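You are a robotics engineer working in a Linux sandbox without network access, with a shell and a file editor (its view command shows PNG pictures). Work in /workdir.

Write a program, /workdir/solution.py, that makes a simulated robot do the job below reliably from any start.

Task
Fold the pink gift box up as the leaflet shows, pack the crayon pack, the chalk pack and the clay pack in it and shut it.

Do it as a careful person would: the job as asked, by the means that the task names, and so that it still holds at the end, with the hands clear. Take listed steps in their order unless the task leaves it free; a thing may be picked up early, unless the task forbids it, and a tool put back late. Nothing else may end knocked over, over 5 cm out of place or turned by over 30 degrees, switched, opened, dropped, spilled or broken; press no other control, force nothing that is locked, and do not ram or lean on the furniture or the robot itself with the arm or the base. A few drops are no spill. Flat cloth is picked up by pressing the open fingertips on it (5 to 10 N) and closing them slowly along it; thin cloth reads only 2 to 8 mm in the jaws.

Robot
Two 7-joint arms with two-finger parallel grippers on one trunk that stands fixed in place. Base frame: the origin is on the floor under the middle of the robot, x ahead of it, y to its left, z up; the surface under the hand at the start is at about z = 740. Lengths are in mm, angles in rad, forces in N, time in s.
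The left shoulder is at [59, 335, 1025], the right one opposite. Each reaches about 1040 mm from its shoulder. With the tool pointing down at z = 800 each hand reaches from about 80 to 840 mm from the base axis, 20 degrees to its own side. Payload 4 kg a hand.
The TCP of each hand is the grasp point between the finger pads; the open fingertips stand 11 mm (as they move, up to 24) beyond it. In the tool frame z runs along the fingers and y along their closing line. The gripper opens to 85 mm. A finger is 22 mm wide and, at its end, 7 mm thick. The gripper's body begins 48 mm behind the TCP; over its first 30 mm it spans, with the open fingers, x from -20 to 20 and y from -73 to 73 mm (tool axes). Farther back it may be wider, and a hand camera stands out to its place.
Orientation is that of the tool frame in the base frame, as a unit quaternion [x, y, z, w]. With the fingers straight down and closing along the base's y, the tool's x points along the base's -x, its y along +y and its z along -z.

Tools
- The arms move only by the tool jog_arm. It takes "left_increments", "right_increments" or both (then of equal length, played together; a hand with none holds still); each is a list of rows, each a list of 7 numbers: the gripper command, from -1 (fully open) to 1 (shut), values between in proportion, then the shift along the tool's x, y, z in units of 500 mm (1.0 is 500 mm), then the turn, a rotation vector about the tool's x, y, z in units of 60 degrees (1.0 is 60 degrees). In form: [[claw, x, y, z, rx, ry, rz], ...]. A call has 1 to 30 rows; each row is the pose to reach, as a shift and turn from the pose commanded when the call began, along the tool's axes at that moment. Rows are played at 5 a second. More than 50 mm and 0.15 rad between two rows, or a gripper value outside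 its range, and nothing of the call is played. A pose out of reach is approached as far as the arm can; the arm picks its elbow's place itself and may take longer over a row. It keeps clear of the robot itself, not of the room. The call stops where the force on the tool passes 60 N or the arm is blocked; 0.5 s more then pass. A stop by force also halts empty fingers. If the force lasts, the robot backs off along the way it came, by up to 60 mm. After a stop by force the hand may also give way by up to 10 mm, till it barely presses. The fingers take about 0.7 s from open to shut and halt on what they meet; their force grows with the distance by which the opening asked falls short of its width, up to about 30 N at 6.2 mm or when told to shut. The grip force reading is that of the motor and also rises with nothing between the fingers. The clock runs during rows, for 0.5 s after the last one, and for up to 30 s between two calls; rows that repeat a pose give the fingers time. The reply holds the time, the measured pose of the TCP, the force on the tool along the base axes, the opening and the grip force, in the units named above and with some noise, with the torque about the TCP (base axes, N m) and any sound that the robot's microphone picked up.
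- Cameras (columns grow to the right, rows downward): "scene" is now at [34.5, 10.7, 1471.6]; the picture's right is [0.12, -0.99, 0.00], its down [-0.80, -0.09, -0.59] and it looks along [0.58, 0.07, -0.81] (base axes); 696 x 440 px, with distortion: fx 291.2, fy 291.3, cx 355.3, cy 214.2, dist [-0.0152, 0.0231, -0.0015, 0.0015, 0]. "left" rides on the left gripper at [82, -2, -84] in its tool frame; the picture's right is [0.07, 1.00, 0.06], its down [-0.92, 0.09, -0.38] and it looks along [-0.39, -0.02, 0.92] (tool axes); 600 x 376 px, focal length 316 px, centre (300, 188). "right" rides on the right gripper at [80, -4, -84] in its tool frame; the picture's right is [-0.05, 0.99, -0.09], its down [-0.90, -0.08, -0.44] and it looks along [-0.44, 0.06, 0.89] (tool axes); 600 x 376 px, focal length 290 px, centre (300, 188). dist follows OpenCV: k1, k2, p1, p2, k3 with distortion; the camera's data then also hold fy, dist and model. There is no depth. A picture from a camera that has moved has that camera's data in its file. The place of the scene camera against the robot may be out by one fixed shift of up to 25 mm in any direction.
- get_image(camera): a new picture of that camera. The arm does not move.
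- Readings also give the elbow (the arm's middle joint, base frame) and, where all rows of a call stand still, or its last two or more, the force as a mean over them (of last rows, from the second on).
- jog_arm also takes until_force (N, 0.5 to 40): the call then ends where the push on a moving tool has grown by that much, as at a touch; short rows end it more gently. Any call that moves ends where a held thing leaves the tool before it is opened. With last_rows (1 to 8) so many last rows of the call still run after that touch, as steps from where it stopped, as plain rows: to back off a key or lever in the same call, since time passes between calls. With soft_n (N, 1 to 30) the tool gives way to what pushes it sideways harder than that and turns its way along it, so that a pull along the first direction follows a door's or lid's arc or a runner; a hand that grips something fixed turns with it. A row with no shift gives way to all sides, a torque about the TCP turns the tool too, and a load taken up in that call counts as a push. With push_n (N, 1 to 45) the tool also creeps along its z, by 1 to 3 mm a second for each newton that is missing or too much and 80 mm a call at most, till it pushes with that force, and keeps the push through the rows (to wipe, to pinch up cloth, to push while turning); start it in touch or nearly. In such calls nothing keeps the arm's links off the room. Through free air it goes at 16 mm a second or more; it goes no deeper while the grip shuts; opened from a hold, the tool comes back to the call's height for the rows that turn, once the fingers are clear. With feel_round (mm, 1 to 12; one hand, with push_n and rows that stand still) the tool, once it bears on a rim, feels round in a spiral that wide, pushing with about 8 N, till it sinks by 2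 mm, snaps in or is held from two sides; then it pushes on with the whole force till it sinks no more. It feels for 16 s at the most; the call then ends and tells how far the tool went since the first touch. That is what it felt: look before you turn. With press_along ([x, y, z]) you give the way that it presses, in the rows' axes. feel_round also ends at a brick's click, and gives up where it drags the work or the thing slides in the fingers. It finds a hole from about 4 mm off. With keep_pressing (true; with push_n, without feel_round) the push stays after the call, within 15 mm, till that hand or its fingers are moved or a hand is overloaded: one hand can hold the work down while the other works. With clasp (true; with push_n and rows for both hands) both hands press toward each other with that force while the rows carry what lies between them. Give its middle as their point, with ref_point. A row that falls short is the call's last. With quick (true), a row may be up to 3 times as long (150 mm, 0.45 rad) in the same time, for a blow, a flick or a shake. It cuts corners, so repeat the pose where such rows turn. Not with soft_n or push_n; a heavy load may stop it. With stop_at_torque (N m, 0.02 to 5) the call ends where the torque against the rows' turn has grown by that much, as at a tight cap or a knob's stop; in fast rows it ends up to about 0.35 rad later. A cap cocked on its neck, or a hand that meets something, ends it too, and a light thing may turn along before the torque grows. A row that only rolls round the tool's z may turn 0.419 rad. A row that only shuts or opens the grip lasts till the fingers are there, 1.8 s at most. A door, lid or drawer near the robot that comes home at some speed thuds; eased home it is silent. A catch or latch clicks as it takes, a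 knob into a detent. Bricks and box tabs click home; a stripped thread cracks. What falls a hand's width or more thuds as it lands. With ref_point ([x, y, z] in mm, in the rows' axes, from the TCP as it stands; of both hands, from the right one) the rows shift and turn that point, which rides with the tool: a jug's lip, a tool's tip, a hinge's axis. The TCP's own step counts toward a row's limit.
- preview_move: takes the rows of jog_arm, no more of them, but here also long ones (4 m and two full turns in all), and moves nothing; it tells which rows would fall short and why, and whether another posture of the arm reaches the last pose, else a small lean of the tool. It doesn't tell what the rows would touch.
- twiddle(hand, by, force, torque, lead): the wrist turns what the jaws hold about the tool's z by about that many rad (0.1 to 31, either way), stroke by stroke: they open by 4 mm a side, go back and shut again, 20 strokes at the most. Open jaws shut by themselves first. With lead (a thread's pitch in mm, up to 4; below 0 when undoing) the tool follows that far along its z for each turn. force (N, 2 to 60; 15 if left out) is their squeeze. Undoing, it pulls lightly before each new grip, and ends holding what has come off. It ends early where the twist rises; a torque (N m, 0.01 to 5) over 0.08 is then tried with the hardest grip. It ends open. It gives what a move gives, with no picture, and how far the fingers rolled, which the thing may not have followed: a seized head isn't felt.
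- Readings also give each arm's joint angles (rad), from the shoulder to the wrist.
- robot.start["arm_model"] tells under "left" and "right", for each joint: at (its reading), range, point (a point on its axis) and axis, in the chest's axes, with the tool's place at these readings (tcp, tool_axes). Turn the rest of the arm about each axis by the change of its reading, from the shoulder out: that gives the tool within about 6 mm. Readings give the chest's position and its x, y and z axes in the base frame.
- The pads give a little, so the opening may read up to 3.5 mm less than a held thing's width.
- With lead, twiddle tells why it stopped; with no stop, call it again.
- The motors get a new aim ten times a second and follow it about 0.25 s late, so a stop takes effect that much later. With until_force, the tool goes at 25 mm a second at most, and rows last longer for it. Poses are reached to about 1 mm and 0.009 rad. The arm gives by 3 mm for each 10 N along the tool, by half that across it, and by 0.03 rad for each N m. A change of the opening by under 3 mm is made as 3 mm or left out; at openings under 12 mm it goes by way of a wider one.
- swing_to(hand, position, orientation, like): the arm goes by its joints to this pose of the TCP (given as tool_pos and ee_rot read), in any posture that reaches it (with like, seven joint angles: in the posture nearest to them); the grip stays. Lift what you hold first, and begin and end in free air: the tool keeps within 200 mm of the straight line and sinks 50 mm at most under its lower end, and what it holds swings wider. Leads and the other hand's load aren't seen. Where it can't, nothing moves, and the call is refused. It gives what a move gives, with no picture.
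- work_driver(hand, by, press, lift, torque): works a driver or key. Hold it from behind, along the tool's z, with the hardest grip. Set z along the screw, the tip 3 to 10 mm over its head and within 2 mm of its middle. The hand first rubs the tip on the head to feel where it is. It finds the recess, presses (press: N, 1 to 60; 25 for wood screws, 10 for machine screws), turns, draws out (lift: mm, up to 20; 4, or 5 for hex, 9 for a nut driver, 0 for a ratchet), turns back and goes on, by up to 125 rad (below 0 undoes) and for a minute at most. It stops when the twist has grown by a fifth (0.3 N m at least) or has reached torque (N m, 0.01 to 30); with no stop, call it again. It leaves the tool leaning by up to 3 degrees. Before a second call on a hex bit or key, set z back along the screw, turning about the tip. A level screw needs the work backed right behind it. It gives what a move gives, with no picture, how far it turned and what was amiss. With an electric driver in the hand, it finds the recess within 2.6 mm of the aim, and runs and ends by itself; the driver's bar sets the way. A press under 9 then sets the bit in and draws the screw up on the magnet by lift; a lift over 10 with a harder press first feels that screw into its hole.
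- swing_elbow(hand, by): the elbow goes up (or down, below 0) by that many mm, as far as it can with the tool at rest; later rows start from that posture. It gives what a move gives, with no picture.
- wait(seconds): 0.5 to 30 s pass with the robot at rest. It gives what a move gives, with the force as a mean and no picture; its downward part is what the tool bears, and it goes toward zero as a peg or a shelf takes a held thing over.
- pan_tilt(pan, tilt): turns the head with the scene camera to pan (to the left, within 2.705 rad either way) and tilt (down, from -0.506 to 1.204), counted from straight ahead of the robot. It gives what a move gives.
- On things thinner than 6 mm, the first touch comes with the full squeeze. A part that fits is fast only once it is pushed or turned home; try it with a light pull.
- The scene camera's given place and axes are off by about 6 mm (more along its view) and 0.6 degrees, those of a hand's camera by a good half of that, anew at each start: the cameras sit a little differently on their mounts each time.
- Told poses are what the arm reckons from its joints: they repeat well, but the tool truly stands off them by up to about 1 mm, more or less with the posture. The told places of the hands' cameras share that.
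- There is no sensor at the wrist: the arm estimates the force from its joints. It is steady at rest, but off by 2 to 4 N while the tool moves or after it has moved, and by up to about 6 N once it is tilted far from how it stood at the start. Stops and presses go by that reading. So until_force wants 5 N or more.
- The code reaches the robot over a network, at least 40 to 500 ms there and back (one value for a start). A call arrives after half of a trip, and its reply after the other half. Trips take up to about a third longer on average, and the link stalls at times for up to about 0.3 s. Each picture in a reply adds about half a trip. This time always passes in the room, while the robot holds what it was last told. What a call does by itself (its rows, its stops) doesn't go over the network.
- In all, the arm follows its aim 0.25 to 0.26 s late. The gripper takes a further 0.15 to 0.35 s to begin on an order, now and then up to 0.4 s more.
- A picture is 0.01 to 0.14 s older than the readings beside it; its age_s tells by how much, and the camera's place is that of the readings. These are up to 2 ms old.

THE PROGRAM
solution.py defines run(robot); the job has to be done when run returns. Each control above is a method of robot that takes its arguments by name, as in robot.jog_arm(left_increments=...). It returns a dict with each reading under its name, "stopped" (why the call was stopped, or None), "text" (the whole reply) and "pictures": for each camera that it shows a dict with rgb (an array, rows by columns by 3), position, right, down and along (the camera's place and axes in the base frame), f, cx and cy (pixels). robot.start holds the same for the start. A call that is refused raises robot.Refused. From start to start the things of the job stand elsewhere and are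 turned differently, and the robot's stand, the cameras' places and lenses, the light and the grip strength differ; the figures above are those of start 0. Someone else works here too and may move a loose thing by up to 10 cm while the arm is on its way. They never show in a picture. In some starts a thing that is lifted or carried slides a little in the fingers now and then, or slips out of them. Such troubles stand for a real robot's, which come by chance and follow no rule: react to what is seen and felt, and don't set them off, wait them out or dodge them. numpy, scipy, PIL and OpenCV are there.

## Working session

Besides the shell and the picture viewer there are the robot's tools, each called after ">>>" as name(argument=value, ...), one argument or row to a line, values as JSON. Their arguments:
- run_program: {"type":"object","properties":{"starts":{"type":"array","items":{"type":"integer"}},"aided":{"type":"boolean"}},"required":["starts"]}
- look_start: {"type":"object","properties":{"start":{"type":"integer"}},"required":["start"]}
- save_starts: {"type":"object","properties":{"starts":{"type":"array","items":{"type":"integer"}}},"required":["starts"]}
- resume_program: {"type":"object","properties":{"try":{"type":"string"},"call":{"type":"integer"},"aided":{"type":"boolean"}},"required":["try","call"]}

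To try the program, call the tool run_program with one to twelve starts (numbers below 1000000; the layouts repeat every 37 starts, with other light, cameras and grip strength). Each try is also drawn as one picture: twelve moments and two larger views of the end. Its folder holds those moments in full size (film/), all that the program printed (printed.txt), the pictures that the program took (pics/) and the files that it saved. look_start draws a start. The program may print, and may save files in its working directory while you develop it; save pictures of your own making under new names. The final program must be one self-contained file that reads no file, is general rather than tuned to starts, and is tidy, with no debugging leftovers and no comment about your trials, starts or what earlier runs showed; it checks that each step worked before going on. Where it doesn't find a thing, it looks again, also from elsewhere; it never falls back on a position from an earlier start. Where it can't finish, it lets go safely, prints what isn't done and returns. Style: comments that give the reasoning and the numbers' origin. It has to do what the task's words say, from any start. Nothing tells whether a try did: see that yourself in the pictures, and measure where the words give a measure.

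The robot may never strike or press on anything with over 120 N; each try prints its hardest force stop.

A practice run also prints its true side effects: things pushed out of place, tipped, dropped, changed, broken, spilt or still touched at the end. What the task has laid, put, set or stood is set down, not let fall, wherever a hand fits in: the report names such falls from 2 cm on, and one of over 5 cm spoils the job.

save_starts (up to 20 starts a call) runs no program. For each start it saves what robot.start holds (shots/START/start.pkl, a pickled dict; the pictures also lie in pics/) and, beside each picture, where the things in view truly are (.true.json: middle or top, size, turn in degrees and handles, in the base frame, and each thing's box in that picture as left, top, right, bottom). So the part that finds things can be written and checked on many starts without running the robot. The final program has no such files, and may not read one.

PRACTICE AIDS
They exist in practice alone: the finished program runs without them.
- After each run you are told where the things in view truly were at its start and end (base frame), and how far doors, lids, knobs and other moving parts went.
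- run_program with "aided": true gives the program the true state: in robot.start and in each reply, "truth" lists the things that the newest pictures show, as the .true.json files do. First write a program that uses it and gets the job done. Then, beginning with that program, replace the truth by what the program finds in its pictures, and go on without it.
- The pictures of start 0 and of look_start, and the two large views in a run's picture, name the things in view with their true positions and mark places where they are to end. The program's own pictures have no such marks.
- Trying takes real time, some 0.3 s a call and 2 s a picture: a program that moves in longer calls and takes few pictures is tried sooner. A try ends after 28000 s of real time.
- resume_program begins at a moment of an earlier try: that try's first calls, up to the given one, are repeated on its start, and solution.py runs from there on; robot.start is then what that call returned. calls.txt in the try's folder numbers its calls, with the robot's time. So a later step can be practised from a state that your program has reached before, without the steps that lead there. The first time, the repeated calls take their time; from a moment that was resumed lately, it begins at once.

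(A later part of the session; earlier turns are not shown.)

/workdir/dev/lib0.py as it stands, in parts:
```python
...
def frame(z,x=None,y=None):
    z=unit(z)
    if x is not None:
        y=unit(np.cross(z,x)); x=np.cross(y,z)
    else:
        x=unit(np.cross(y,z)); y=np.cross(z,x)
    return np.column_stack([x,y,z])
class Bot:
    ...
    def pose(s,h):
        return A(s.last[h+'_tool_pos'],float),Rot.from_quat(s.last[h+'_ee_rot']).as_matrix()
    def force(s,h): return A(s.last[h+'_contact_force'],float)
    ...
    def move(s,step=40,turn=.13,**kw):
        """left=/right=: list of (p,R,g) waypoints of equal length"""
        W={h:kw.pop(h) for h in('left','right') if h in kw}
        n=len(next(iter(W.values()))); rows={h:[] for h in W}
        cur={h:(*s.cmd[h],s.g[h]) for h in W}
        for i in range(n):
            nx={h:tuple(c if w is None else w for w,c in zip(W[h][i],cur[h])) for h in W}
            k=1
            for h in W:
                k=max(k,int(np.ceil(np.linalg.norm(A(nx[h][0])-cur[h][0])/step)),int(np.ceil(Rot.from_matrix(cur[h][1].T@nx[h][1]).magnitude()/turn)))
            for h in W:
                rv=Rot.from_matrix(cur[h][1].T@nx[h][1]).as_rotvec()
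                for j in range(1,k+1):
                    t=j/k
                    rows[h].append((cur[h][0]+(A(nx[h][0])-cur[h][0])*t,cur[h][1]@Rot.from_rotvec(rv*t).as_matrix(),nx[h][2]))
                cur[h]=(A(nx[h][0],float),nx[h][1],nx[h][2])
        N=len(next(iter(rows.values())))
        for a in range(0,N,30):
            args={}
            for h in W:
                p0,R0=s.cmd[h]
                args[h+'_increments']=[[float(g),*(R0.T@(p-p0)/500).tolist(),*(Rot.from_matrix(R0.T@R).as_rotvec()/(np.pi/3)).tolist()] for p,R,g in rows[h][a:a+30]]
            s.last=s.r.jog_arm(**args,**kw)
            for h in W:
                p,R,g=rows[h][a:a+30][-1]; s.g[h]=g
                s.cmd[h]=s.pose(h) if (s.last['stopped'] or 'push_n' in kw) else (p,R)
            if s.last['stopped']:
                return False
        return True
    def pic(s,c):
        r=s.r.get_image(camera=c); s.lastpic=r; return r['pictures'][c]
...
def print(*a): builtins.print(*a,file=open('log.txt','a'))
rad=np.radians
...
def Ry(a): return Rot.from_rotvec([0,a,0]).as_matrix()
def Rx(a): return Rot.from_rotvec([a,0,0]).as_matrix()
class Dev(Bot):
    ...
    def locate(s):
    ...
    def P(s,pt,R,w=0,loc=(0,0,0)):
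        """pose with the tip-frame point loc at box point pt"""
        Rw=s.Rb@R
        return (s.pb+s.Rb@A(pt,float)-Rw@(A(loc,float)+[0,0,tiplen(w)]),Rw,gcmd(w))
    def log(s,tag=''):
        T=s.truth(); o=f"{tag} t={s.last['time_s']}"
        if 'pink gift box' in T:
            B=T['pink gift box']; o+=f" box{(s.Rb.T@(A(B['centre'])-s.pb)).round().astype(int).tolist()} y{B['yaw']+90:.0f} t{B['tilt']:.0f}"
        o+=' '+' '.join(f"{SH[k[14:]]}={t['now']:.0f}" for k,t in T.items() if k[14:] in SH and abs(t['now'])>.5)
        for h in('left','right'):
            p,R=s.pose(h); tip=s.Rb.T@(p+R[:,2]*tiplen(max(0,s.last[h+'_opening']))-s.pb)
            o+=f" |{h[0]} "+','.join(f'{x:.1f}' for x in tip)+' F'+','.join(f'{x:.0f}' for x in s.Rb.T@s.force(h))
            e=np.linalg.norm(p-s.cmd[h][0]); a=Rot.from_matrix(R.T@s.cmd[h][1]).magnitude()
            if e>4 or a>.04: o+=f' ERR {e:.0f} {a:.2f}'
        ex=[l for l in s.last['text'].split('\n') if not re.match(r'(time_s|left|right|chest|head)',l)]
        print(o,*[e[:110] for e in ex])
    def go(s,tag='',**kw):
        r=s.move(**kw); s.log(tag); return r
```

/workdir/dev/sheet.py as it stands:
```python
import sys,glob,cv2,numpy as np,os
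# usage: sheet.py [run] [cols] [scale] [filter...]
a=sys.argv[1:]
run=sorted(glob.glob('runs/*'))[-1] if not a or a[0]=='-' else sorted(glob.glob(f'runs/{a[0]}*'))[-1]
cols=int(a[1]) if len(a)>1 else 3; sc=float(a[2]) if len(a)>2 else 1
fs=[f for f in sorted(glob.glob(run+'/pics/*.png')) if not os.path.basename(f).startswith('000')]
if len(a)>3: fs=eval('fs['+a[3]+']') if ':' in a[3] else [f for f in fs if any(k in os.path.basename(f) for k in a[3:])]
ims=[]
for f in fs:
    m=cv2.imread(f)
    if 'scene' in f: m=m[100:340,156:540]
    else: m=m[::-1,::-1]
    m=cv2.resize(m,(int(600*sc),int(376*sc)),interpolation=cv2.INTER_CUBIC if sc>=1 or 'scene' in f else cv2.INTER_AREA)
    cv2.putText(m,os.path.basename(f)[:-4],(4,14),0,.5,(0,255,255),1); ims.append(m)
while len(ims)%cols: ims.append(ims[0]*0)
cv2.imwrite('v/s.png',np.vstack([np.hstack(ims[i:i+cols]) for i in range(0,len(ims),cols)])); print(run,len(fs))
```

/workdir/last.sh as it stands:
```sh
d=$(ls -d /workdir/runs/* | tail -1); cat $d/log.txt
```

>>> run_program(
  starts=[3],
  aided=true,
)

```text
start 3: the program ran to its end; ended at 51 s after 33 calls; force stops 0; side effects: none; picture: runs/007_start3/film.png
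truly, at the start (base frame, mm): pink gift box middle [533.0, 253.0, 749.0], turned -82.0 degrees; crayon pack middle [510.0, -117.0, 762.0], turned -42.0 degrees; pink gift box inside top [537.0, 254.0, 750.0], turned -82.0 degrees; chalk pack middle [539.0, -191.0, 764.0], turned 23.0 degrees; clay pack middle [617.0, -269.0, 763.0], turned -122.0 degrees; gift board middle [559.0, -194.0, 750.0], turned -153.0 degrees; pink gift box right front ear middle [465.0, 128.0, 749.0], turned to -0.0 degrees (shut 90.0, open 0.0); pink gift box front wall middle [448.0, 242.0, 749.0], turned to 0.0 degrees (shut 90.0, open 0.0); pink gift box right outer wall middle [549.0, 132.0, 749.0], turned to -0.0 degrees (shut 90.0, open 0.0); box leaflet middle [836.0, -161.0, 880.0], turned -99.0 degrees; pink gift box right inner wall middle [558.0, 68.0, 749.0], turned to 0.0 degrees (shut 90.0, open 0.0); pink gift box right wall top middle [553.0, 100.0, 749.0], turned to 0.0 degrees (shut 90.0, open 0.0); pink gift box left front ear middle [434.0, 356.0, 749.0], turned to -0.0 degrees (shut 90.0, open 0.0); pink gift box right back ear middle [632.0, 150.0, 749.0], turned to 0.0 degrees (shut 90.0, open 0.0); pink gift box back wall middle [618.0, 264.0, 749.0], turned to -0.0 degrees (shut 90.0, open 0.0); pink gift box left outer wall middle [517.0, 375.0, 749.0], turned to -0.0 degrees (shut 90.0, open 0.0)
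truly, at the end (base frame, mm): pink gift box middle [540.0, 248.0, 749.0], turned -82.0 degrees; crayon pack middle [510.0, -117.0, 762.0], turned -42.0 degrees; pink gift box inside top [544.0, 249.0, 750.0], turned -82.0 degrees; chalk pack middle [539.0, -191.0, 764.0], turned 23.0 degrees; pink gift box back wall middle [624.0, 260.0, 749.0], turned to -0.0 degrees (shut 90.0, open 0.0); pink gift box left inner wall middle [514.0, 433.0, 749.0], turned to 0.0 degrees (shut 90.0, open 0.0); pink gift box left wall top middle [519.0, 402.0, 749.0], turned to 0.0 degrees (shut 90.0, open 0.0); pink gift box right back ear middle [639.0, 146.0, 749.0], turned to 0.0 degrees (shut 90.0, open 0.0); pink gift box right outer wall middle [556.0, 127.0, 749.0], turned to 0.0 degrees (shut 90.0, open 0.0); pink gift box left outer wall middle [523.0, 369.0, 749.0], turned to 0.1 degrees (shut 90.0, open 0.0); pink gift box front wall middle [455.0, 237.0, 749.0], turned to -0.0 degrees (shut 90.0, open 0.0); pink gift box lid middle [707.0, 271.0, 749.0], turned to 0.0 degrees (shut 90.0, open 0.0); pink gift box left back ear middle [607.0, 373.0, 749.0], turned to 0.0 degrees (shut 90.0, open 0.0); pink gift box left front ear middle [441.0, 350.0, 749.0], turned to 0.0 degrees (shut 90.0, open 0.0); pink gift box right wall top middle [561.0, 95.0, 749.0], turned to -0.0 degrees (shut 90.0, open 0.0); pink gift box right front ear middle [472.0, 123.0, 749.0], turned to 0.0 degrees (shut 90.0, open 0.0)
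truly, parts that move: pink gift box right front ear turns from 90 (shut) to 0 (open) degrees: -0 at the start, -0 to -0 on the way, 0 at the end; pink gift box front wall turns from 90 (shut) to 0 (open) degrees: 0 at the start, 0 to 0 on the way, -0 at the end; pink gift box right outer wall turns from 90 (shut) to 0 (open) degrees: -0 at the start, -0 to -0 on the way, 0 at the end; pink gift box right inner wall turns from 90 (shut) to 0 (open) degrees: 0 at the start, 0 to 0 on the way, 0 at the end; pink gift box right wall top turns from 90 (shut) to 0 (open) degrees: 0 at the start, 0 to 0 on the way, -0 at the end; pink gift box left front ear turns from 90 (shut) to 0 (open) degrees: -0 at the start, -0 to -0 on the way, 0 at the end; pink gift box right back ear turns from 90 (shut) to 0 (open) degrees: 0 at the start, 0 to 0 on the way, 0 at the end; pink gift box back wall turns from 90 (shut) to 0 (open) degrees: -0 at the start, -0 to -0 on the way, -0 at the end
```

```bash
cd /workdir; ./last.sh; python3 dev/sheet.py - 2 1
```

```text
[533.   253.4  747.25]
a t=4.0 box[0, 0, 2] y8 t0  |l -135.6,25.4,149.8 F0,-0,1 |r 40.2,-150.1,200.4 F1,3,1
a t=6.2 box[0, 0, 2] y8 t0  |l -135.7,25.2,9.5 F-1,1,0 |r 39.4,-9.7,40.4 F0,4,1 ERR 21 0.00
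z t=8.5 box[0, 0, 2] y8 t0  |l -135.1,25.0,-0.6 F0,1,2 |r 39.0,-8.4,11.3 F-0,3,1 ERR 20 0.00
u-126 t=9.7 box[0, 0, 2] y8 t0  |l -127.0,25.1,-0.4 F0,0,-0 |r 40.1,-9.2,11.3 F-1,3,-1 ERR 20 0.00
u-124 t=10.9 box[1, -1, 2] y8 t0  |l -124.5,25.6,-0.5 F0,1,-0 |r 40.5,-9.6,11.4 F2,2,1 ERR 20 0.00
u-122 t=12.0 box[2, -1, 2] y8 t0  |l -122.6,25.4,-0.6 F0,0,0 |r 40.4,-9.6,11.4 F-0,2,0 ERR 20 0.00
u-120 t=13.2 box[4, -1, 2] y7 t0  |l -120.9,24.9,-0.4 F-1,1,0 |r 40.5,-9.6,11.4 F-1,3,0 ERR 20 0.00
a3 t=14.2 box[5, -1, 2] y7 t0  |l -120.2,25.7,2.5 F-1,-0,0 |r 39.1,-8.9,10.5 F1,2,0 ERR 19 0.00
a6 t=15.1 box[5, -1, 2] y7 t0  |l -119.9,25.7,4.7 F0,1,0 |r 39.6,-9.2,11.5 F-1,2,0 ERR 20 0.00
a10 t=16.5 box[5, -1, 2] y7 t0  |l -119.7,25.3,8.8 F1,2,-1 |r 40.9,-9.9,12.5 F1,2,0 ERR 21 0.01
a15 t=17.6 box[5, -1, 2] y7 t0  |l -118.6,25.3,13.4 F1,1,-0 |r 39.5,-9.1,10.4 F-0,1,-0 ERR 19 0.01
a20 t=18.8 box[5, -1, 2] y7 t0  |l -117.2,25.6,17.5 F1,0,0 |r 40.3,-9.5,11.6 F1,3,1 ERR 21 0.00
a25 t=20.0 box[5, -1, 2] y7 t0  |l -115.9,25.1,21.4 F0,0,-1 |r 39.8,-9.0,10.7 F1,2,-1 ERR 20 0.01
a30 t=21.1 box[5, -1, 2] y7 t0  |l -113.3,25.1,26.0 F-1,0,-1 |r 39.4,-8.8,10.2 F0,3,1 ERR 19 0.01
rel t=24.0 box[5, -1, 2] y7 t0  |l -133.1,25.5,36.8 F-0,0,-0 |r 39.3,-8.7,10.3 F-0,1,0 ERR 19 0.01
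wait t=29.7 box[5, -1, 2] y7 t0  |l -132.9,25.6,36.8 F-0,0,-0 |r 40.2,-9.5,11.3 F-1,3,2 ERR 20 0.00
l t=33.0 box[5, -1, 2] y7 t0  |l -0.2,200.5,13.3 F-1,0,1 |r 39.1,-8.9,10.3 F-0,3,-0 ERR 19 0.01
l t=34.5 box[5, -1, 2] y7 t0  |l -1.1,200.7,3.7 F-0,-0,2 |r 39.4,-9.0,10.5 F1,2,0 ERR 19 0.01
v214 t=36.1 box[5, -1, 2] y7 t0  |l -0.6,189.7,3.8 F0,-0,1 |r 40.0,-9.2,11.5 F-0,2,0 ERR 20 0.00
v212 t=37.3 box[5, -2, 2] y7 t0  |l -0.3,187.5,3.8 F-1,1,0 |r 40.2,-9.4,11.4 F-0,1,1 ERR 20 0.00
v210 t=38.4 box[6, -3, 2] y8 t0  |l -0.4,185.4,3.6 F-1,1,-0 |r 40.4,-9.5,11.4 F1,2,1 ERR 20 0.00
v208 t=39.6 box[6, -6, 2] y8 t0  |l -0.9,183.5,3.8 F1,1,1 |r 40.3,-9.4,11.3 F-0,3,0 ERR 20 0.00
a2 t=40.8 box[6, -6, 2] y8 t0  |l -0.9,183.8,7.9 F1,0,0 |r 40.3,-9.4,11.7 F-0,4,1 ERR 21 0.01
a4 t=41.9 box[6, -6, 2] y8 t0  |l 0.1,183.6,13.7 F0,0,-0 |r 40.3,-9.3,11.3 F1,1,1 ERR 20 0.00
a7 t=43.4 box[6, -6, 2] y8 t0  |l -0.7,183.6,20.7 F0,0,-0 |r 39.2,-8.8,10.2 F-0,3,-1 ERR 19 0.01
a10 t=44.9 box[6, -6, 2] y8 t0  |l -0.6,183.5,28.4 F0,2,0 |r 40.1,-9.0,11.4 F-0,3,1 ERR 20 0.00
a15 t=46.4 box[6, -6, 2] y8 t0  |l -1.0,181.2,40.0 F0,1,0 |r 40.2,-9.1,11.7 F0,2,-0 ERR 20 0.00
a20 t=48.0 box[6, -6, 2] y8 t0  |l -0.3,179.0,51.2 F-0,-0,-0 |r 41.2,-9.7,12.7 F-1,2,0 ERR 22 0.01
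rel t=50.8 box[6, -6, 2] y8 t0  |l -0.8,203.8,52.1 F1,-0,1 |r 40.2,-9.4,11.7 F-1,3,-0 ERR 21 0.01
runs/007_start3 4
```

```bash
cd /workdir; python3 - <<'E'
s=open('dev/lib0.py').read()
s=s.replace("""            if s.last['stopped']:
""","""                m=s.pose(h); e=np.linalg.norm(m[0]-s.cmd[h][0]); an=Rot.from_matrix(m[1].T@s.cmd[h][1]).magnitude()
                if e>2.5+.45*np.linalg.norm(s.force(h)) or an>.03+.004*np.linalg.norm(s.force(h)):
                    print('  SHORT',h,round(e,1),round(an,3),s.last[h+'_joint angles']); s.cmd[h]=m
            if s.last['stopped']:
""")
s=s.replace("if e>4 or a>.04: o+=f' ERR {e:.0f} {a:.2f}'","pass")
open('dev/lib0.py','w').write(s)
E
cat > dev/e2.py <<'E'
def run(robot):
    b=Dev(robot); b.locate(); print(b.pb)
    LH=frame([-.3,-.1,-.9],x=[-1,0,0])
    RS=frame([0,0,-1],x=[-1,0,0])
    b.go('a',right=[b.P([-135,-125,150],RS)],left=[b.P([40,0,200],LH)])
    b.go('a',right=[b.P([-135,-25,10],RS)],left=[b.P([40,-5,20],LH,0,(-11,0,0))])
    b.go(f'z',right=[b.P([-135,-25,-1],RS)],left=[b.P([40,-5,-8],LH,0,(-11,0,0))],step=4)
    r=robot.preview_move(right_increments=[[1,-.1,0,0,0,0,0],[1,-.2,0,0,0,0,0],[1,-.3,0,0,0,0,0]]); print(r.keys(),r['text'])
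    for u in (-126,-124,-122,-120): b.go(f'u{u}',right=[b.P([u,-25,-.5],RS)]*2)
    def arc(a,r,v=-25): return [-56.6-r*np.cos(rad(a)),v,-.5+r*np.sin(rad(a))]
    for a in (3,6,10,15,20,25,30): b.go(f'a{a}',right=[b.P(arc(a,52.4),RS,0,(-11,0,0))],step=3)
    b.pic('left')
    b.go('rel',right=[b.P(arc(30,75),RS,0,(-11,0,0))],step=3)
    b.last=robot.wait(seconds=5); b.log('wait')
    b.pic('left')
    def RV(t): return Rx(rad(t))@RS
    w=50; loc=(0,-w/2,0)
    b.go('l',right=[b.P([-135,-25,80],RS),b.P([0,-225,80],RV(8),w,loc),b.P([0,-225,10],RV(8),w,loc)])
    b.go('l',right=[b.P([0,-225,-.5],RV(8),w,loc)],step=3)
    for v in (214,212,210,208): b.go(f'v{v}',right=[b.P([0,-v,0],RV(8),w,loc)]*2,step=4)
    for a in (2,4,7,10,15,20): b.go(f'a{a}',right=[b.P([0,-93.3-114.7*np.cos(rad(a)),114.7*np.sin(rad(a))],RV(8+a),w,loc)],step=3)
    b.pic('right')
    b.go('rel',right=[b.P([0,-225,40],RV(28),w,loc)],step=3)
    b.pic('right')
E
cat dev/lib0.py dev/e2.py > solution.py
```

```text
(no output)
```

>>> run_program(
  starts=[30],
  aided=true,
)

```text
start 30: the program ran to its end; ended at 53 s after 34 calls; force stops 0; side effects: gift box is still touched; picture: runs/008_start30/film.png
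truly, at the start (base frame, mm): pink gift box middle [450.0, 192.0, 745.0], turned -92.0 degrees; crayon pack middle [746.0, -181.0, 758.0], turned 84.0 degrees; pink gift box inside top [454.0, 192.0, 746.0], turned -92.0 degrees; chalk pack middle [667.0, -203.0, 761.0], turned -95.0 degrees; clay pack middle [593.0, -215.0, 759.0], turned -42.0 degrees; orange paint bottle middle [447.0, -338.0, 806.0], turned -78.0 degrees; gift board middle [678.0, -205.0, 746.0], turned 104.0 degrees; pink gift box front wall middle [365.0, 195.0, 745.0], turned to 0.0 degrees (shut 90.0, open 0.0); pink gift box right inner wall middle [443.0, 5.0, 745.0], turned to 0.0 degrees (shut 90.0, open 0.0); pink gift box right outer wall middle [446.0, 69.0, 745.0], turned to -0.0 degrees (shut 90.0, open 0.0); pink gift box back wall middle [536.0, 189.0, 745.0], turned to -0.0 degrees (shut 90.0, open 0.0); pink gift box right front ear middle [362.0, 80.0, 745.0], turned to -0.0 degrees (shut 90.0, open 0.0); pink gift box right wall top middle [444.0, 37.0, 745.0], turned to 0.0 degrees (shut 90.0, open 0.0); pink gift box left outer wall middle [455.0, 314.0, 745.0], turned to -0.0 degrees (shut 90.0, open 0.0); pink gift box left front ear middle [371.0, 310.0, 745.0], turned to -0.0 degrees (shut 90.0, open 0.0); pink gift box right back ear middle [530.0, 74.0, 745.0], turned to 0.0 degrees (shut 90.0, open 0.0)
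truly, at the end (base frame, mm): pink gift box middle [453.0, 191.0, 745.0], turned -92.0 degrees; crayon pack middle [746.0, -181.0, 758.0], turned 84.0 degrees; pink gift box inside top [457.0, 191.0, 746.0], turned -92.0 degrees; clay pack middle [593.0, -215.0, 759.0], turned -42.0 degrees; pink gift box back wall middle [539.0, 188.0, 745.0], turned to 0.0 degrees (shut 90.0, open 0.0); pink gift box right inner wall middle [446.0, 5.0, 745.0], turned to -0.4 degrees (shut 90.0, open 0.0); pink gift box right wall top middle [447.0, 37.0, 745.0], turned to -0.4 degrees (shut 90.0, open 0.0); pink gift box right outer wall middle [449.0, 69.0, 745.0], turned to 0.4 degrees (shut 90.0, open 0.0); pink gift box front wall middle [368.0, 194.0, 745.0], turned to 0.0 degrees (shut 90.0, open 0.0); pink gift box right back ear middle [533.0, 74.0, 745.0], turned to 0.0 degrees (shut 90.0, open 0.0); pink gift box left back ear middle [541.0, 303.0, 745.0], turned to 0.0 degrees (shut 90.0, open 0.0); pink gift box left outer wall middle [457.0, 314.0, 745.0], turned to 0.1 degrees (shut 90.0, open 0.0); pink gift box lid middle [622.0, 186.0, 745.0], turned to 0.0 degrees (shut 90.0, open 0.0); pink gift box right front ear middle [365.0, 80.0, 745.0], turned to 0.0 degrees (shut 90.0, open 0.0); pink gift box left wall top middle [458.0, 346.0, 745.0], turned to -0.0 degrees (shut 90.0, open 0.0); pink gift box right lid wing middle [620.0, 82.0, 745.0], turned to 0.0 degrees (shut 90.0, open 0.0)
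truly, parts that move: pink gift box front wall turns from 90 (shut) to 0 (open) degrees: 0 at the start, 0 to 8.7 on the way, 0 at the end; pink gift box right inner wall turns from 90 (shut) to 0 (open) degrees: 0 at the start, -0.4 to 11.8 on the way, -0.4 at the end; pink gift box right outer wall turns from 90 (shut) to 0 (open) degrees: -0 at the start, -0 to 7.7 on the way, 0.4 at the end; pink gift box back wall turns from 90 (shut) to 0 (open) degrees: -0 at the start, -0 to 0.7 on the way, 0 at the end; pink gift box right front ear turns from 90 (shut) to 0 (open) degrees: -0 at the start, -0 to -0 on the way, 0 at the end; pink gift box right wall top turns from 90 (shut) to 0 (open) degrees: 0 at the start, -0.4 to 12.4 on the way, -0.4 at the end; pink gift box left outer wall turns from 90 (shut) to 0 (open) degrees: -0 at the start, -0 to 0.1 on the way, 0.1 at the end; pink gift box left front ear turns from 90 (shut) to 0 (open) degrees: -0 at the start, -0 to -0 on the way, -0 at the end
```

```bash
cd /workdir; ./last.sh; python3 dev/sheet.py - 2 1
```

```text
[450.4  192.   743.25]
a t=2.6 box[0, 0, 2] y-2 t0  |l 39.4,0.6,199.4 F-1,2,1 |r -135.3,-124.6,149.9 F-1,-0,2
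a t=5.2 box[0, 0, 2] y-2 t0  |l 29.3,-4.6,22.9 F-1,1,-1 |r -134.6,-25.2,10.5 F-3,-1,2
z t=8.2 box[0, 0, 2] y-2 t0  |l 29.9,-4.9,5.0 F-7,3,20 |r -134.8,-24.9,-0.5 F-2,1,4
dict_keys(['stopped', 'text', 'every row is in reach', 'truth', 'pictures']) every row is in reach
u-126 t=9.8 box[0, 0, 2] y-2 t0  |l 29.9,-4.9,5.0 F-7,3,20 |r -125.8,-25.7,-0.4 F-3,2,3
u-124 t=11.1 box[0, 0, 2] y-2 t0  |l 29.9,-4.9,5.0 F-7,3,20 |r -125.5,-25.5,0.0 F-5,1,3
u-122 t=12.3 box[1, 0, 2] y-2 t0  |l 30.4,-4.8,5.1 F-5,3,20 |r -124.9,-25.3,0.1 F-8,1,3
u-120 t=13.5 box[2, 0, 2] y-2 t0  |l 31.5,-4.9,5.0 F-4,3,20 |r -124.0,-24.9,-0.1 F-9,-1,4
a3 t=14.6 box[2, 0, 2] y-2 t0 F=1 |l 31.5,-4.9,5.0 F-4,3,20 |r -123.8,-25.2,1.2 F-8,0,1
a6 t=15.6 box[2, 0, 2] y-2 t0 F=3 |l 31.6,-4.9,5.0 F-4,3,20 |r -123.6,-24.9,3.5 F-9,-0,-2
a10 t=16.9 box[2, 0, 2] y-2 t0 F=6 |l 31.7,-5.0,5.0 F-4,3,20 |r -123.3,-25.0,6.2 F-8,0,1
a15 t=18.1 box[2, 0, 2] y-2 t1 F=9 B=1 |l 32.0,-5.0,5.2 F-3,2,20 |r -122.3,-25.3,11.1 F-7,2,-4
a20 t=19.5 box[3, -1, 2] y-2 t0  |l 32.5,-5.1,5.1 F-2,2,19 |r -116.3,-25.4,17.8 F-2,1,0
a25 t=20.7 box[3, -1, 2] y-2 t0  |l 32.5,-5.1,5.1 F-2,2,19 |r -114.5,-24.8,22.2 F-2,-0,1
a30 t=22.0 box[3, -1, 2] y-2 t0  |l 32.5,-5.1,5.1 F-3,2,19 |r -112.9,-25.2,26.4 F-3,-0,-0
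rel t=24.9 box[3, -1, 2] y-2 t0  |l 32.5,-5.1,5.1 F-3,2,19 |r -132.7,-25.2,37.1 F-0,1,-1
wait t=30.8 box[3, -1, 2] y-2 t0  |l 32.5,-5.2,5.1 F-3,1,19 |r -132.2,-25.3,36.9 F-1,1,-1
l t=34.1 box[3, -1, 2] y-2 t0  |l 32.5,-5.2,5.1 F-2,2,19 |r -0.1,-199.5,13.6 F1,-2,3
l t=35.8 box[3, -1, 2] y-2 t0  |l 32.5,-5.2,5.1 F-2,2,19 |r 0.1,-200.7,3.9 F-3,0,5
v214 t=37.4 box[3, -1, 2] y-2 t0  |l 32.5,-5.2,5.1 F-2,1,19 |r -0.0,-189.3,4.0 F-4,-3,3
v212 t=38.6 box[3, -1, 2] y-2 t0  |l 32.5,-5.2,5.1 F-2,2,19 |r -0.2,-189.1,3.6 F-1,-5,3
v210 t=39.9 box[3, -1, 2] y-2 t0  |l 32.5,-5.2,5.1 F-2,2,19 |r -0.1,-188.7,3.6 F-4,-6,4
v208 t=41.1 box[3, -1, 2] y-2 t0  |l 32.5,-5.1,5.1 F-2,2,19 |r 0.3,-188.5,3.4 F-4,-9,5
a2 t=42.4 box[3, -1, 2] y-2 t0 RI=1 RT=1 RO=1 |l 32.5,-5.1,5.1 F-2,2,19 |r 0.3,-188.2,8.2 F-2,-9,1
a4 t=43.6 box[3, -1, 2] y-2 t0 RI=3 RT=3 RO=1 |l 32.5,-5.1,5.1 F-2,2,19 |r 0.2,-188.2,12.6 F-6,-9,1
a7 t=45.1 box[3, -1, 2] y-2 t0 RI=5 RT=5 RO=1 |l 32.5,-5.1,5.1 F-2,2,19 |r 0.3,-187.6,19.7 F-3,-7,-0
a10 t=46.5 box[3, -1, 2] y-2 t0 RI=7 RT=7 RO=2 |l 32.6,-5.1,5.1 F-2,2,19 |r 0.2,-186.6,27.3 F-3,-5,-0
a15 t=48.1 box[3, -1, 2] y-2 t0 RI=10 RT=11 RO=4 |l 32.6,-5.0,5.1 F-2,2,19 |r 0.3,-184.2,40.3 F-2,-5,1
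a20 t=49.8 box[3, -1, 2] y-2 t0 RI=12 RT=12 RO=8 |l 32.6,-5.0,5.1 F-2,2,19 |r 0.4,-181.6,51.4 F-1,-3,0
rel t=52.7 box[3, -1, 2] y-2 t0  |l 32.6,-5.0,5.1 F-2,2,19 |r 0.4,-202.9,52.3 F-2,0,1
runs/008_start30 4
```

```bash
cd /workdir; cat > dev/e2.py <<'E'
def run(robot):
    b=Dev(robot); b.locate(); print(b.pb)
    LH=frame([-.6,-.3,-.8],x=[-1,0,0])
    RS=frame([0,0,-1],x=[0,1,0])
    def RV(t): return Ry(-rad(t))@RS
    w=40; loc=(0,-w/2,0); V=-25
    b.go('a',right=[b.P([-125,-125,150],RV(8),w,loc)],left=[b.P([40,0,200],LH)])
    b.go('a',right=[b.P([-120,V,10],RV(8),w,loc)],left=[b.P([35,15,20],LH,0,(-11,0,0))])
    b.go(f'z',right=[b.P([-120,V,0],RV(8),w,loc)],left=[b.P([35,15,-8],LH,0,(-11,0,0))],step=4)
    def arc(a,r,v=V): return [-56.6-r*np.cos(rad(a)),v,0+r*np.sin(rad(a))]
    for a in (0,3,6,10,15,20): b.go(f'a{a}',right=[b.P(arc(a,52.4),RV(8+a*1.5),w,loc)],step=3)
    b.pic('right')
    b.go('in',right=[b.P(arc(20,45),RV(50),w,loc)],step=3)
    b.pic('right')
    b.go('in',right=[b.P(arc(40,40),RV(50),w,loc)],step=3)
    for a in (45,60,75,90,105):
        b.go(f'to{a}',right=[b.P(arc(a,40),RV(90-a),w,(0,-w/2+1.5,0))],step=5)
        print(b.last['right_wrist_torque'])
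        b.go('back',right=[b.P(arc(30,40),RV(55),w,loc),b.P(arc(10,45),RV(55),w,loc)],step=5)
    b.pic('right')
    b.last=robot.wait(seconds=20); b.log('wait')
    b.go('rel',right=[b.P(arc(10,75),RV(55),w,loc)],step=5)
    b.pic('right')
E
cat dev/lib0.py dev/e2.py > solution.py
```

```text
(no output)
```

>>> run_program(
  starts=[30],
  aided=true,
)

```text
start 30: the program ran to its end; ended at 80 s after 27 calls; force stops 0; side effects: gift box is still touched; picture: runs/009_start30/film.png
truly, at the start (base frame, mm): pink gift box middle [450.0, 192.0, 745.0], turned -92.0 degrees; crayon pack middle [746.0, -181.0, 758.0], turned 84.0 degrees; pink gift box inside top [454.0, 192.0, 746.0], turned -92.0 degrees; chalk pack middle [667.0, -203.0, 761.0], turned -95.0 degrees; clay pack middle [593.0, -215.0, 759.0], turned -42.0 degrees; orange paint bottle middle [447.0, -338.0, 806.0], turned -78.0 degrees; gift board middle [678.0, -205.0, 746.0], turned 104.0 degrees; pink gift box front wall middle [365.0, 195.0, 745.0], turned to 0.0 degrees (shut 90.0, open 0.0); pink gift box right inner wall middle [443.0, 5.0, 745.0], turned to 0.0 degrees (shut 90.0, open 0.0); pink gift box right outer wall middle [446.0, 69.0, 745.0], turned to -0.0 degrees (shut 90.0, open 0.0); pink gift box back wall middle [536.0, 189.0, 745.0], turned to -0.0 degrees (shut 90.0, open 0.0); pink gift box right front ear middle [362.0, 80.0, 745.0], turned to -0.0 degrees (shut 90.0, open 0.0); pink gift box right wall top middle [444.0, 37.0, 745.0], turned to 0.0 degrees (shut 90.0, open 0.0); pink gift box left outer wall middle [455.0, 314.0, 745.0], turned to -0.0 degrees (shut 90.0, open 0.0); pink gift box left front ear middle [371.0, 310.0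, 745.0], turned to -0.0 degrees (shut 90.0, open 0.0); pink gift box right back ear middle [530.0, 74.0, 745.0], turned to 0.0 degrees (shut 90.0, open 0.0)
truly, at the end (base frame, mm): pink gift box middle [452.0, 191.0, 745.0], turned -92.0 degrees; crayon pack middle [746.0, -181.0, 758.0], turned 84.0 degrees; pink gift box inside top [456.0, 191.0, 746.0], turned -92.0 degrees; chalk pack middle [667.0, -203.0, 761.0], turned -95.0 degrees; clay pack middle [593.0, -215.0, 759.0], turned -42.0 degrees; pink gift box back wall middle [538.0, 189.0, 745.0], turned to 0.0 degrees (shut 90.0, open 0.0); pink gift box front wall middle [367.0, 194.0, 745.0], turned to -0.0 degrees (shut 90.0, open 0.0); pink gift box left back ear middle [540.0, 303.0, 745.0], turned to 0.0 degrees (shut 90.0, open 0.0); pink gift box left outer wall middle [456.0, 314.0, 745.0], turned to 0.0 degrees (shut 90.0, open 0.0); pink gift box right front ear middle [364.0, 79.0, 745.0], turned to 0.0 degrees (shut 90.0, open 0.0); pink gift box lid middle [621.0, 186.0, 745.0], turned to -0.0 degrees (shut 90.0, open 0.0); pink gift box left wall top middle [457.0, 346.0, 745.0], turned to -0.0 degrees (shut 90.0, open 0.0); pink gift box right back ear middle [533.0, 74.0, 745.0], turned to 0.0 degrees (shut 90.0, open 0.0); pink gift box right outer wall middle [448.0, 69.0, 745.0], turned to 0.0 degrees (shut 90.0, open 0.0); pink gift box left lid wing middle [626.0, 289.0, 745.0], turned to -0.0 degrees (shut 90.0, open 0.0); pink gift box left front ear middle [372.0, 309.0, 745.0], turned to 0.0 degrees (shut 90.0, open 0.0)
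truly, parts that move: pink gift box front wall turns from 90 (shut) to 0 (open) degrees: 0 at the start, 0 to 3.2 on the way, -0 at the end; pink gift box right inner wall turns from 90 (shut) to 0 (open) degrees: 0 at the start, 0 to 0 on the way, 0 at the end; pink gift box right outer wall turns from 90 (shut) to 0 (open) degrees: -0 at the start, -0 to -0 on the way, 0 at the end; pink gift box back wall turns from 90 (shut) to 0 (open) degrees: -0 at the start, -0 to -0 on the way, 0 at the end; pink gift box right front ear turns from 90 (shut) to 0 (open) degrees: -0 at the start, -0 to -0 on the way, 0 at the end; pink gift box right wall top turns from 90 (shut) to 0 (open) degrees: 0 at the start, 0 to 0 on the way, -0 at the end; pink gift box left outer wall turns from 90 (shut) to 0 (open) degrees: -0 at the start, -0 to -0 on the way, 0 at the end; pink gift box left front ear turns from 90 (shut) to 0 (open) degrees: -0 at the start, -0 to -0 on the way, 0 at the end
```

```bash
cd /workdir; ./last.sh; python3 dev/sheet.py - 2 1
```

```text
[450.4  192.   743.25]
a t=3.4 box[0, 0, 2] y-2 t0  |l 40.1,0.1,199.9 F-1,0,-1 |r -105.7,-124.8,152.6 F-1,-0,2
a t=6.0 box[0, 0, 2] y-2 t0  |l 26.0,17.2,25.8 F-2,-1,-0 |r -99.2,-25.2,13.7 F-1,-0,0
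z t=9.0 box[0, 0, 2] y-2 t0  |l 26.1,17.5,8.1 F-5,2,20 |r -100.1,-24.6,3.4 F-2,1,3
a0 t=10.6 box[0, 0, 2] y-2 t0  |l 26.2,17.4,8.0 F-5,2,20 |r -93.5,-24.6,3.0 F-10,-1,1
a3 t=11.9 box[1, 0, 2] y-2 t0 F=2 |l 27.5,17.4,8.0 F-3,2,20 |r -92.7,-25.1,6.1 F-4,1,-1
a6 t=13.1 box[2, 0, 2] y-2 t0 F=3 |l 27.5,17.4,8.0 F-3,1,19 |r -92.6,-25.3,9.7 F-4,-1,1
a10 t=14.5 box[2, 0, 2] y-2 t0 F=1 |l 28.1,17.3,8.0 F-2,2,19 |r -89.6,-24.5,17.3 F-0,1,4
a15 t=15.9 box[2, 0, 2] y-2 t0 F=1 |l 28.1,17.3,8.0 F-2,2,19 |r -89.5,-25.3,24.1 F-1,1,1
a20 t=17.3 box[2, 0, 2] y-2 t0 F=1 |l 28.1,17.3,8.0 F-2,2,20 |r -89.8,-24.4,30.9 F0,1,2
in t=19.1 box[2, 0, 2] y-2 t0 F=1 |l 28.1,17.3,8.0 F-2,2,19 |r -86.0,-24.6,31.8 F2,2,3
in t=21.6 box[2, 0, 2] y-2 t0 F=1 |l 28.1,17.2,8.0 F-3,2,19 |r -74.0,-25.4,41.1 F-1,1,1
to45 t=22.7 box[2, 0, 2] y-2 t0 F=1 |l 28.1,17.2,8.0 F-2,1,19 |r -72.3,-24.8,42.1 F1,0,3
[0.27, 0.53, 0.05]
back t=25.5 box[2, -1, 2] y-2 t0  |l 28.1,17.2,8.0 F-2,2,19 |r -89.0,-25.0,24.8 F3,1,8
to60 t=28.1 box[2, -1, 2] y-2 t0  |l 28.1,17.2,8.0 F-2,2,19 |r -59.5,-24.7,44.5 F-1,0,3
[0.19, 0.29, 0.0]
back t=31.0 box[2, -1, 2] y-2 t0  |l 28.1,17.3,8.0 F-2,2,20 |r -88.8,-25.3,25.1 F1,0,7
to75 t=34.4 box[2, -1, 2] y-2 t0  |l 28.1,17.3,8.1 F-2,2,20 |r -49.0,-24.8,43.7 F-2,1,-0
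[0.02, -0.08, -0.07]
back t=38.0 box[2, -1, 2] y-2 t0  |l 28.1,17.3,8.0 F-2,2,19 |r -89.1,-24.5,24.7 F2,0,7
to90 t=41.9 box[2, -1, 2] y-2 t0  |l 28.1,17.2,8.0 F-2,2,19 |r -37.8,-24.9,41.0 F-3,1,1
[-0.17, -0.38, -0.1]
back t=46.1 box[2, -1, 2] y-2 t0  |l 28.1,17.2,8.0 F-2,2,19 |r -88.9,-24.8,25.0 F1,2,5
to105 t=50.6 box[2, -1, 2] y-2 t0  |l 28.1,17.2,8.0 F-2,2,19 |r -28.2,-24.9,34.1 F-3,0,3
[-0.09, -0.34, 0.08]
back t=55.4 box[2, -1, 2] y-2 t0  |l 28.1,17.2,8.0 F-2,2,20 |r -89.4,-25.0,25.0 F-0,-0,6
wait t=76.8 box[2, -1, 2] y-2 t0  |l 28.1,17.1,8.0 F-2,2,19 |r -89.3,-24.9,25.0 F-0,0,6
rel t=79.0 box[2, -1, 2] y-2 t0  |l 28.1,17.1,8.0 F-2,2,19 |r -118.5,-25.2,29.8 F-0,1,3
runs/009_start30 4
```

```bash
cd /workdir; cat > dev/e2.py <<'E'
def run(robot):
    b=Dev(robot); b.locate(); print(b.pb)
    LH=frame([-.6,-.3,-.8],x=[-1,0,0])
    RS=frame([0,0,-1],x=[0,1,0])
    def RV(t): return Ry(-rad(t))@RS
    w=40; loc=(0,-w/2,0); V=-25
    b.go('a',right=[b.P([-125,-125,150],RV(2),w,loc)],left=[b.P([40,0,200],LH)])
    b.go('a',right=[b.P([-120,V,10],RV(2),w,loc)],left=[b.P([15,15,20],LH,0,(-11,0,0))])
    b.go(f'z',right=[b.P([-120,V,-1],RV(2),w,loc)],left=[b.P([15,15,-11],LH,0,(-11,0,0))],step=4)
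    def arc(a,r,v=V): return [-56.6-r*np.cos(rad(a)),v,-1+r*np.sin(rad(a))]
    b.go(f'push',right=[b.P(arc(0,50),RV(2),w,loc)],step=3)
    b.go(f'lift',right=[b.P(arc(a,49),RV(2+a),w,loc) for a in (4,8,12,16,20)],step=8)
    b.pic('right')
    b.go('in',right=[b.P(arc(20,47),RV(50),w,loc)],step=3)
    b.pic('right')
    b.go('in',right=[b.P(arc(40,40),RV(50),w,loc)],step=3)
    for a in (45,60,75,90,105):
        b.go(f'to{a}',right=[b.P(arc(a,40),RV(90-a),w,(0,-w/2+1.5,0))],step=5)
        print(b.last['right_wrist_torque'])
        b.go('back',right=[b.P(arc(30,40),RV(55),w,loc),b.P(arc(18,45),RV(55),w,loc)],step=5)
    b.pic('right')
    b.last=robot.wait(seconds=20); b.log('wait')
    b.go('rel',right=[b.P(arc(10,75),RV(55),w,loc)],step=5)
    b.pic('right')
E
cat dev/lib0.py dev/e2.py > solution.py
```

```text
(no output)
```

>>> run_program(
  starts=[30],
  aided=true,
)

```text
start 30: the program ran to its end; ended at 74 s after 23 calls; force stops 0; side effects: gift box is still touched; picture: runs/010_start30/film.png
truly, at the start (base frame, mm): pink gift box middle [450.0, 192.0, 745.0], turned -92.0 degrees; crayon pack middle [746.0, -181.0, 758.0], turned 84.0 degrees; pink gift box inside top [454.0, 192.0, 746.0], turned -92.0 degrees; chalk pack middle [667.0, -203.0, 761.0], turned -95.0 degrees; clay pack middle [593.0, -215.0, 759.0], turned -42.0 degrees; orange paint bottle middle [447.0, -338.0, 806.0], turned -78.0 degrees; gift board middle [678.0, -205.0, 746.0], turned 104.0 degrees; pink gift box front wall middle [365.0, 195.0, 745.0], turned to 0.0 degrees (shut 90.0, open 0.0); pink gift box right inner wall middle [443.0, 5.0, 745.0], turned to 0.0 degrees (shut 90.0, open 0.0); pink gift box right outer wall middle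 [446.0, 69.0, 745.0], turned to -0.0 degrees (shut 90.0, open 0.0); pink gift box back wall middle [536.0, 189.0, 745.0], turned to -0.0 degrees (shut 90.0, open 0.0); pink gift box right front ear middle [362.0, 80.0, 745.0], turned to -0.0 degrees (shut 90.0, open 0.0); pink gift box right wall top middle [444.0, 37.0, 745.0], turned to 0.0 degrees (shut 90.0, open 0.0); pink gift box left outer wall middle [455.0, 314.0, 745.0], turned to -0.0 degrees (shut 90.0, open 0.0); pink gift box left front ear middle [371.0, 310.0, 745.0], turned to -0.0 degrees (shut 90.0, open 0.0); pink gift box right back ear middle [530.0, 74.0, 745.0], turned to 0.0 degrees (shut 90.0, open 0.0)
truly, at the end (base frame, mm): pink gift box middle [451.0, 192.0, 745.0], turned -92.0 degrees; crayon pack middle [746.0, -181.0, 758.0], turned 84.0 degrees; pink gift box inside top [455.0, 191.0, 746.0], turned -92.0 degrees; chalk pack middle [667.0, -203.0, 761.0], turned -95.0 degrees; clay pack middle [593.0, -215.0, 759.0], turned -42.0 degrees; pink gift box front wall middle [366.0, 195.0, 745.0], turned to 0.0 degrees (shut 90.0, open 0.0); pink gift box back wall middle [536.0, 188.0, 745.0], turned to 0.0 degrees (shut 90.0, open 0.0); pink gift box left outer wall middle [456.0, 314.0, 745.0], turned to 0.0 degrees (shut 90.0, open 0.0); pink gift box right front ear middle [362.0, 80.0, 745.0], turned to 0.0 degrees (shut 90.0, open 0.0); pink gift box left back ear middle [539.0, 303.0, 745.0], turned to 0.0 degrees (shut 90.0, open 0.0); pink gift box left wall top middle [457.0, 346.0, 745.0], turned to -0.0 degrees (shut 90.0, open 0.0); pink gift box left front ear middle [371.0, 310.0, 745.0], turned to 0.0 degrees (shut 90.0, open 0.0); pink gift box right outer wall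 middle [446.0, 69.0, 745.0], turned to 0.0 degrees (shut 90.0, open 0.0); pink gift box lid middle [620.0, 185.0, 745.0], turned to -0.0 degrees (shut 90.0, open 0.0); pink gift box right back ear middle [530.0, 74.0, 745.0], turned to 0.0 degrees (shut 90.0, open 0.0); pink gift box left inner wall middle [458.0, 378.0, 745.0], turned to -0.0 degrees (shut 90.0, open 0.0)
truly, parts that move: pink gift box front wall turns from 90 (shut) to 0 (open) degrees: 0 at the start, 0 to 0 on the way, 0 at the end; pink gift box right inner wall turns from 90 (shut) to 0 (open) degrees: 0 at the start, 0 to 0 on the way, 0 at the end; pink gift box right outer wall turns from 90 (shut) to 0 (open) degrees: -0 at the start, -0 to -0 on the way, 0 at the end; pink gift box back wall turns from 90 (shut) to 0 (open) degrees: -0 at the start, -0 to -0 on the way, 0 at the end; pink gift box right front ear turns from 90 (shut) to 0 (open) degrees: -0 at the start, -0 to -0 on the way, 0 at the end; pink gift box right wall top turns from 90 (shut) to 0 (open) degrees: 0 at the start, 0 to 0 on the way, -0 at the end; pink gift box left outer wall turns from 90 (shut) to 0 (open) degrees: -0 at the start, -0 to -0 on the way, 0 at the end; pink gift box left front ear turns from 90 (shut) to 0 (open) degrees: -0 at the start, -0 to -0 on the way, 0 at the end
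```

```bash
cd /workdir; ./last.sh; python3 dev/sheet.py - 2 1
```

```text
[450.4  192.   743.25]
a t=3.3 box[0, 0, 2] y-2 t0  |l 40.5,-0.2,199.9 F-1,-0,-1 |r -105.0,-124.6,150.4 F-1,2,2
a t=5.9 box[0, 0, 2] y-2 t0  |l 5.9,17.0,25.9 F-0,-1,-1 |r -99.4,-25.6,11.4 F-3,1,3
z t=8.3 box[0, 0, 2] y-2 t0  |l 6.2,16.7,8.0 F-6,3,27 |r -99.9,-25.2,1.7 F-4,0,7
push t=10.2 box[0, 0, 2] y-2 t0  |l 6.2,16.7,8.0 F-6,3,27 |r -88.0,-24.1,3.2 F-7,0,6
lift t=12.8 box[0, 0, 2] y-2 t0  |l 6.2,16.7,8.0 F-6,3,27 |r -84.1,-25.3,23.4 F-2,-0,3
in t=15.5 box[0, 0, 2] y-2 t0  |l 6.3,16.7,8.0 F-6,3,27 |r -86.7,-24.7,31.1 F-1,-1,3
in t=18.1 box[0, 0, 2] y-2 t0  |l 6.3,16.6,8.0 F-6,3,27 |r -73.7,-25.3,39.5 F-2,2,1
to45 t=19.2 box[0, 0, 2] y-2 t0  |l 6.3,16.6,8.0 F-6,3,27 |r -71.6,-25.3,40.3 F2,2,2
[0.13, 0.4, -0.11]
back t=21.3 box[0, 0, 2] y-2 t0  |l 6.3,16.6,8.0 F-6,3,27 |r -88.2,-25.3,28.8 F-1,1,5
to60 t=24.1 box[0, 0, 2] y-2 t0  |l 6.4,16.5,8.0 F-6,3,27 |r -60.5,-24.8,42.9 F-2,-0,2
[0.45, -0.08, 0.1]
back t=26.7 box[0, 0, 2] y-2 t0  |l 6.5,16.5,8.0 F-6,3,27 |r -88.0,-24.8,28.8 F2,2,4
to75 t=30.0 box[0, 0, 2] y-2 t0  |l 6.5,16.5,8.0 F-6,3,27 |r -49.1,-24.9,42.0 F-3,0,3
[0.02, -0.32, -0.01]
back t=33.4 box[0, 0, 2] y-2 t0  |l 6.5,16.4,8.0 F-6,3,27 |r -87.5,-25.1,29.2 F-1,1,4
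to90 t=37.2 box[0, 0, 2] y-2 t0  |l 6.5,16.4,8.0 F-6,3,28 |r -38.1,-24.9,38.9 F-2,1,-0
[-0.05, -0.17, 0.08]
back t=41.3 box[1, 0, 2] y-2 t0  |l 6.6,16.4,8.0 F-6,3,27 |r -87.8,-24.8,28.9 F1,2,5
to105 t=45.5 box[1, 0, 2] y-2 t0  |l 6.7,16.7,8.4 F0,3,24 |r -33.1,-23.0,34.3 F-12,-2,4
[0.28, -1.42, 0.8]
back t=50.2 box[1, 0, 2] y-2 t0  |l 6.6,16.5,8.0 F-5,3,26 |r -88.1,-25.0,28.9 F-1,0,4
wait t=71.5 box[1, 0, 2] y-2 t0  |l 6.7,16.4,8.0 F-4,2,26 |r -87.6,-25.2,28.9 F-1,0,4
rel t=73.8 box[1, 0, 2] y-2 t0  |l 6.7,16.4,8.0 F-4,2,26 |r -118.7,-25.3,27.4 F2,1,3
runs/010_start30 4
```

```bash
cd /workdir; sed -i 's/RV(2)/RV(7)/g; s/RV(2+a)/RV(7+a)/; s/(45,60,75,90,105)/(45,60,75,90,100)/' dev/e2.py; cat dev/lib0.py dev/e2.py > solution.py
```

```text
(no output)
```

>>> run_program(
  starts=[30],
  aided=true,
)

```text
start 30: the program ran to its end; ended at 75 s after 23 calls; force stops 0; side effects: gift box is still touched; picture: runs/011_start30/film.png
truly, at the start (base frame, mm): pink gift box middle [450.0, 192.0, 745.0], turned -92.0 degrees; crayon pack middle [746.0, -181.0, 758.0], turned 84.0 degrees; pink gift box inside top [454.0, 192.0, 746.0], turned -92.0 degrees; chalk pack middle [667.0, -203.0, 761.0], turned -95.0 degrees; clay pack middle [593.0, -215.0, 759.0], turned -42.0 degrees; orange paint bottle middle [447.0, -338.0, 806.0], turned -78.0 degrees; gift board middle [678.0, -205.0, 746.0], turned 104.0 degrees; pink gift box front wall middle [365.0, 195.0, 745.0], turned to 0.0 degrees (shut 90.0, open 0.0); pink gift box right inner wall middle [443.0, 5.0, 745.0], turned to 0.0 degrees (shut 90.0, open 0.0); pink gift box right outer wall middle [446.0, 69.0, 745.0], turned to -0.0 degrees (shut 90.0, open 0.0); pink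 gift box back wall middle [536.0, 189.0, 745.0], turned to -0.0 degrees (shut 90.0, open 0.0); pink gift box right front ear middle [362.0, 80.0, 745.0], turned to -0.0 degrees (shut 90.0, open 0.0); pink gift box right wall top middle [444.0, 37.0, 745.0], turned to 0.0 degrees (shut 90.0, open 0.0); pink gift box left outer wall middle [455.0, 314.0, 745.0], turned to -0.0 degrees (shut 90.0, open 0.0); pink gift box left front ear middle [371.0, 310.0, 745.0], turned to -0.0 degrees (shut 90.0, open 0.0); pink gift box right back ear middle [530.0, 74.0, 745.0], turned to 0.0 degrees (shut 90.0, open 0.0)
truly, at the end (base frame, mm): pink gift box middle [456.0, 191.0, 745.0], turned -91.0 degrees; crayon pack middle [746.0, -181.0, 758.0], turned 84.0 degrees; pink gift box inside top [460.0, 191.0, 746.0], turned -91.0 degrees; chalk pack middle [667.0, -203.0, 761.0], turned -95.0 degrees; clay pack middle [593.0, -215.0, 759.0], turned -42.0 degrees; pink gift box front wall middle [371.0, 193.0, 745.0], turned to 0.1 degrees (shut 90.0, open 0.0); pink gift box back wall middle [541.0, 190.0, 745.0], turned to 0.0 degrees (shut 90.0, open 0.0); pink gift box left outer wall middle [458.0, 314.0, 745.0], turned to 0.0 degrees (shut 90.0, open 0.0); pink gift box left back ear middle [542.0, 305.0, 745.0], turned to 0.0 degrees (shut 90.0, open 0.0); pink gift box right front ear middle [369.0, 78.0, 745.0], turned to 0.0 degrees (shut 90.0, open 0.0); pink gift box left wall top middle [459.0, 346.0, 745.0], turned to -0.0 degrees (shut 90.0, open 0.0); pink gift box left front ear middle [374.0, 308.0, 745.0], turned to 0.0 degrees (shut 90.0, open 0.0); pink gift box right outer wall middle [453.0, 69.0, 745.0], turned to 0.0 degrees (shut 90.0, open 0.0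); pink gift box lid middle [625.0, 188.0, 745.0], turned to -0.0 degrees (shut 90.0, open 0.0); pink gift box right back ear middle [538.0, 75.0, 745.0], turned to 0.0 degrees (shut 90.0, open 0.0); pink gift box left inner wall middle [460.0, 378.0, 745.0], turned to -0.0 degrees (shut 90.0, open 0.0)
truly, parts that move: pink gift box front wall turns from 90 (shut) to 0 (open) degrees: 0 at the start, 0 to 11.9 on the way, 0.1 at the end; pink gift box right inner wall turns from 90 (shut) to 0 (open) degrees: 0 at the start, 0 to 0 on the way, 0 at the end; pink gift box right outer wall turns from 90 (shut) to 0 (open) degrees: -0 at the start, -0 to 0.1 on the way, 0 at the end; pink gift box back wall turns from 90 (shut) to 0 (open) degrees: -0 at the start, -0 to -0 on the way, 0 at the end; pink gift box right front ear turns from 90 (shut) to 0 (open) degrees: -0 at the start, -0 to -0 on the way, 0 at the end; pink gift box right wall top turns from 90 (shut) to 0 (open) degrees: 0 at the start, 0 to 0 on the way, -0 at the end; pink gift box left outer wall turns from 90 (shut) to 0 (open) degrees: -0 at the start, -0 to 0.1 on the way, 0 at the end; pink gift box left front ear turns from 90 (shut) to 0 (open) degrees: -0 at the start, -0 to -0 on the way, 0 at the end
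```

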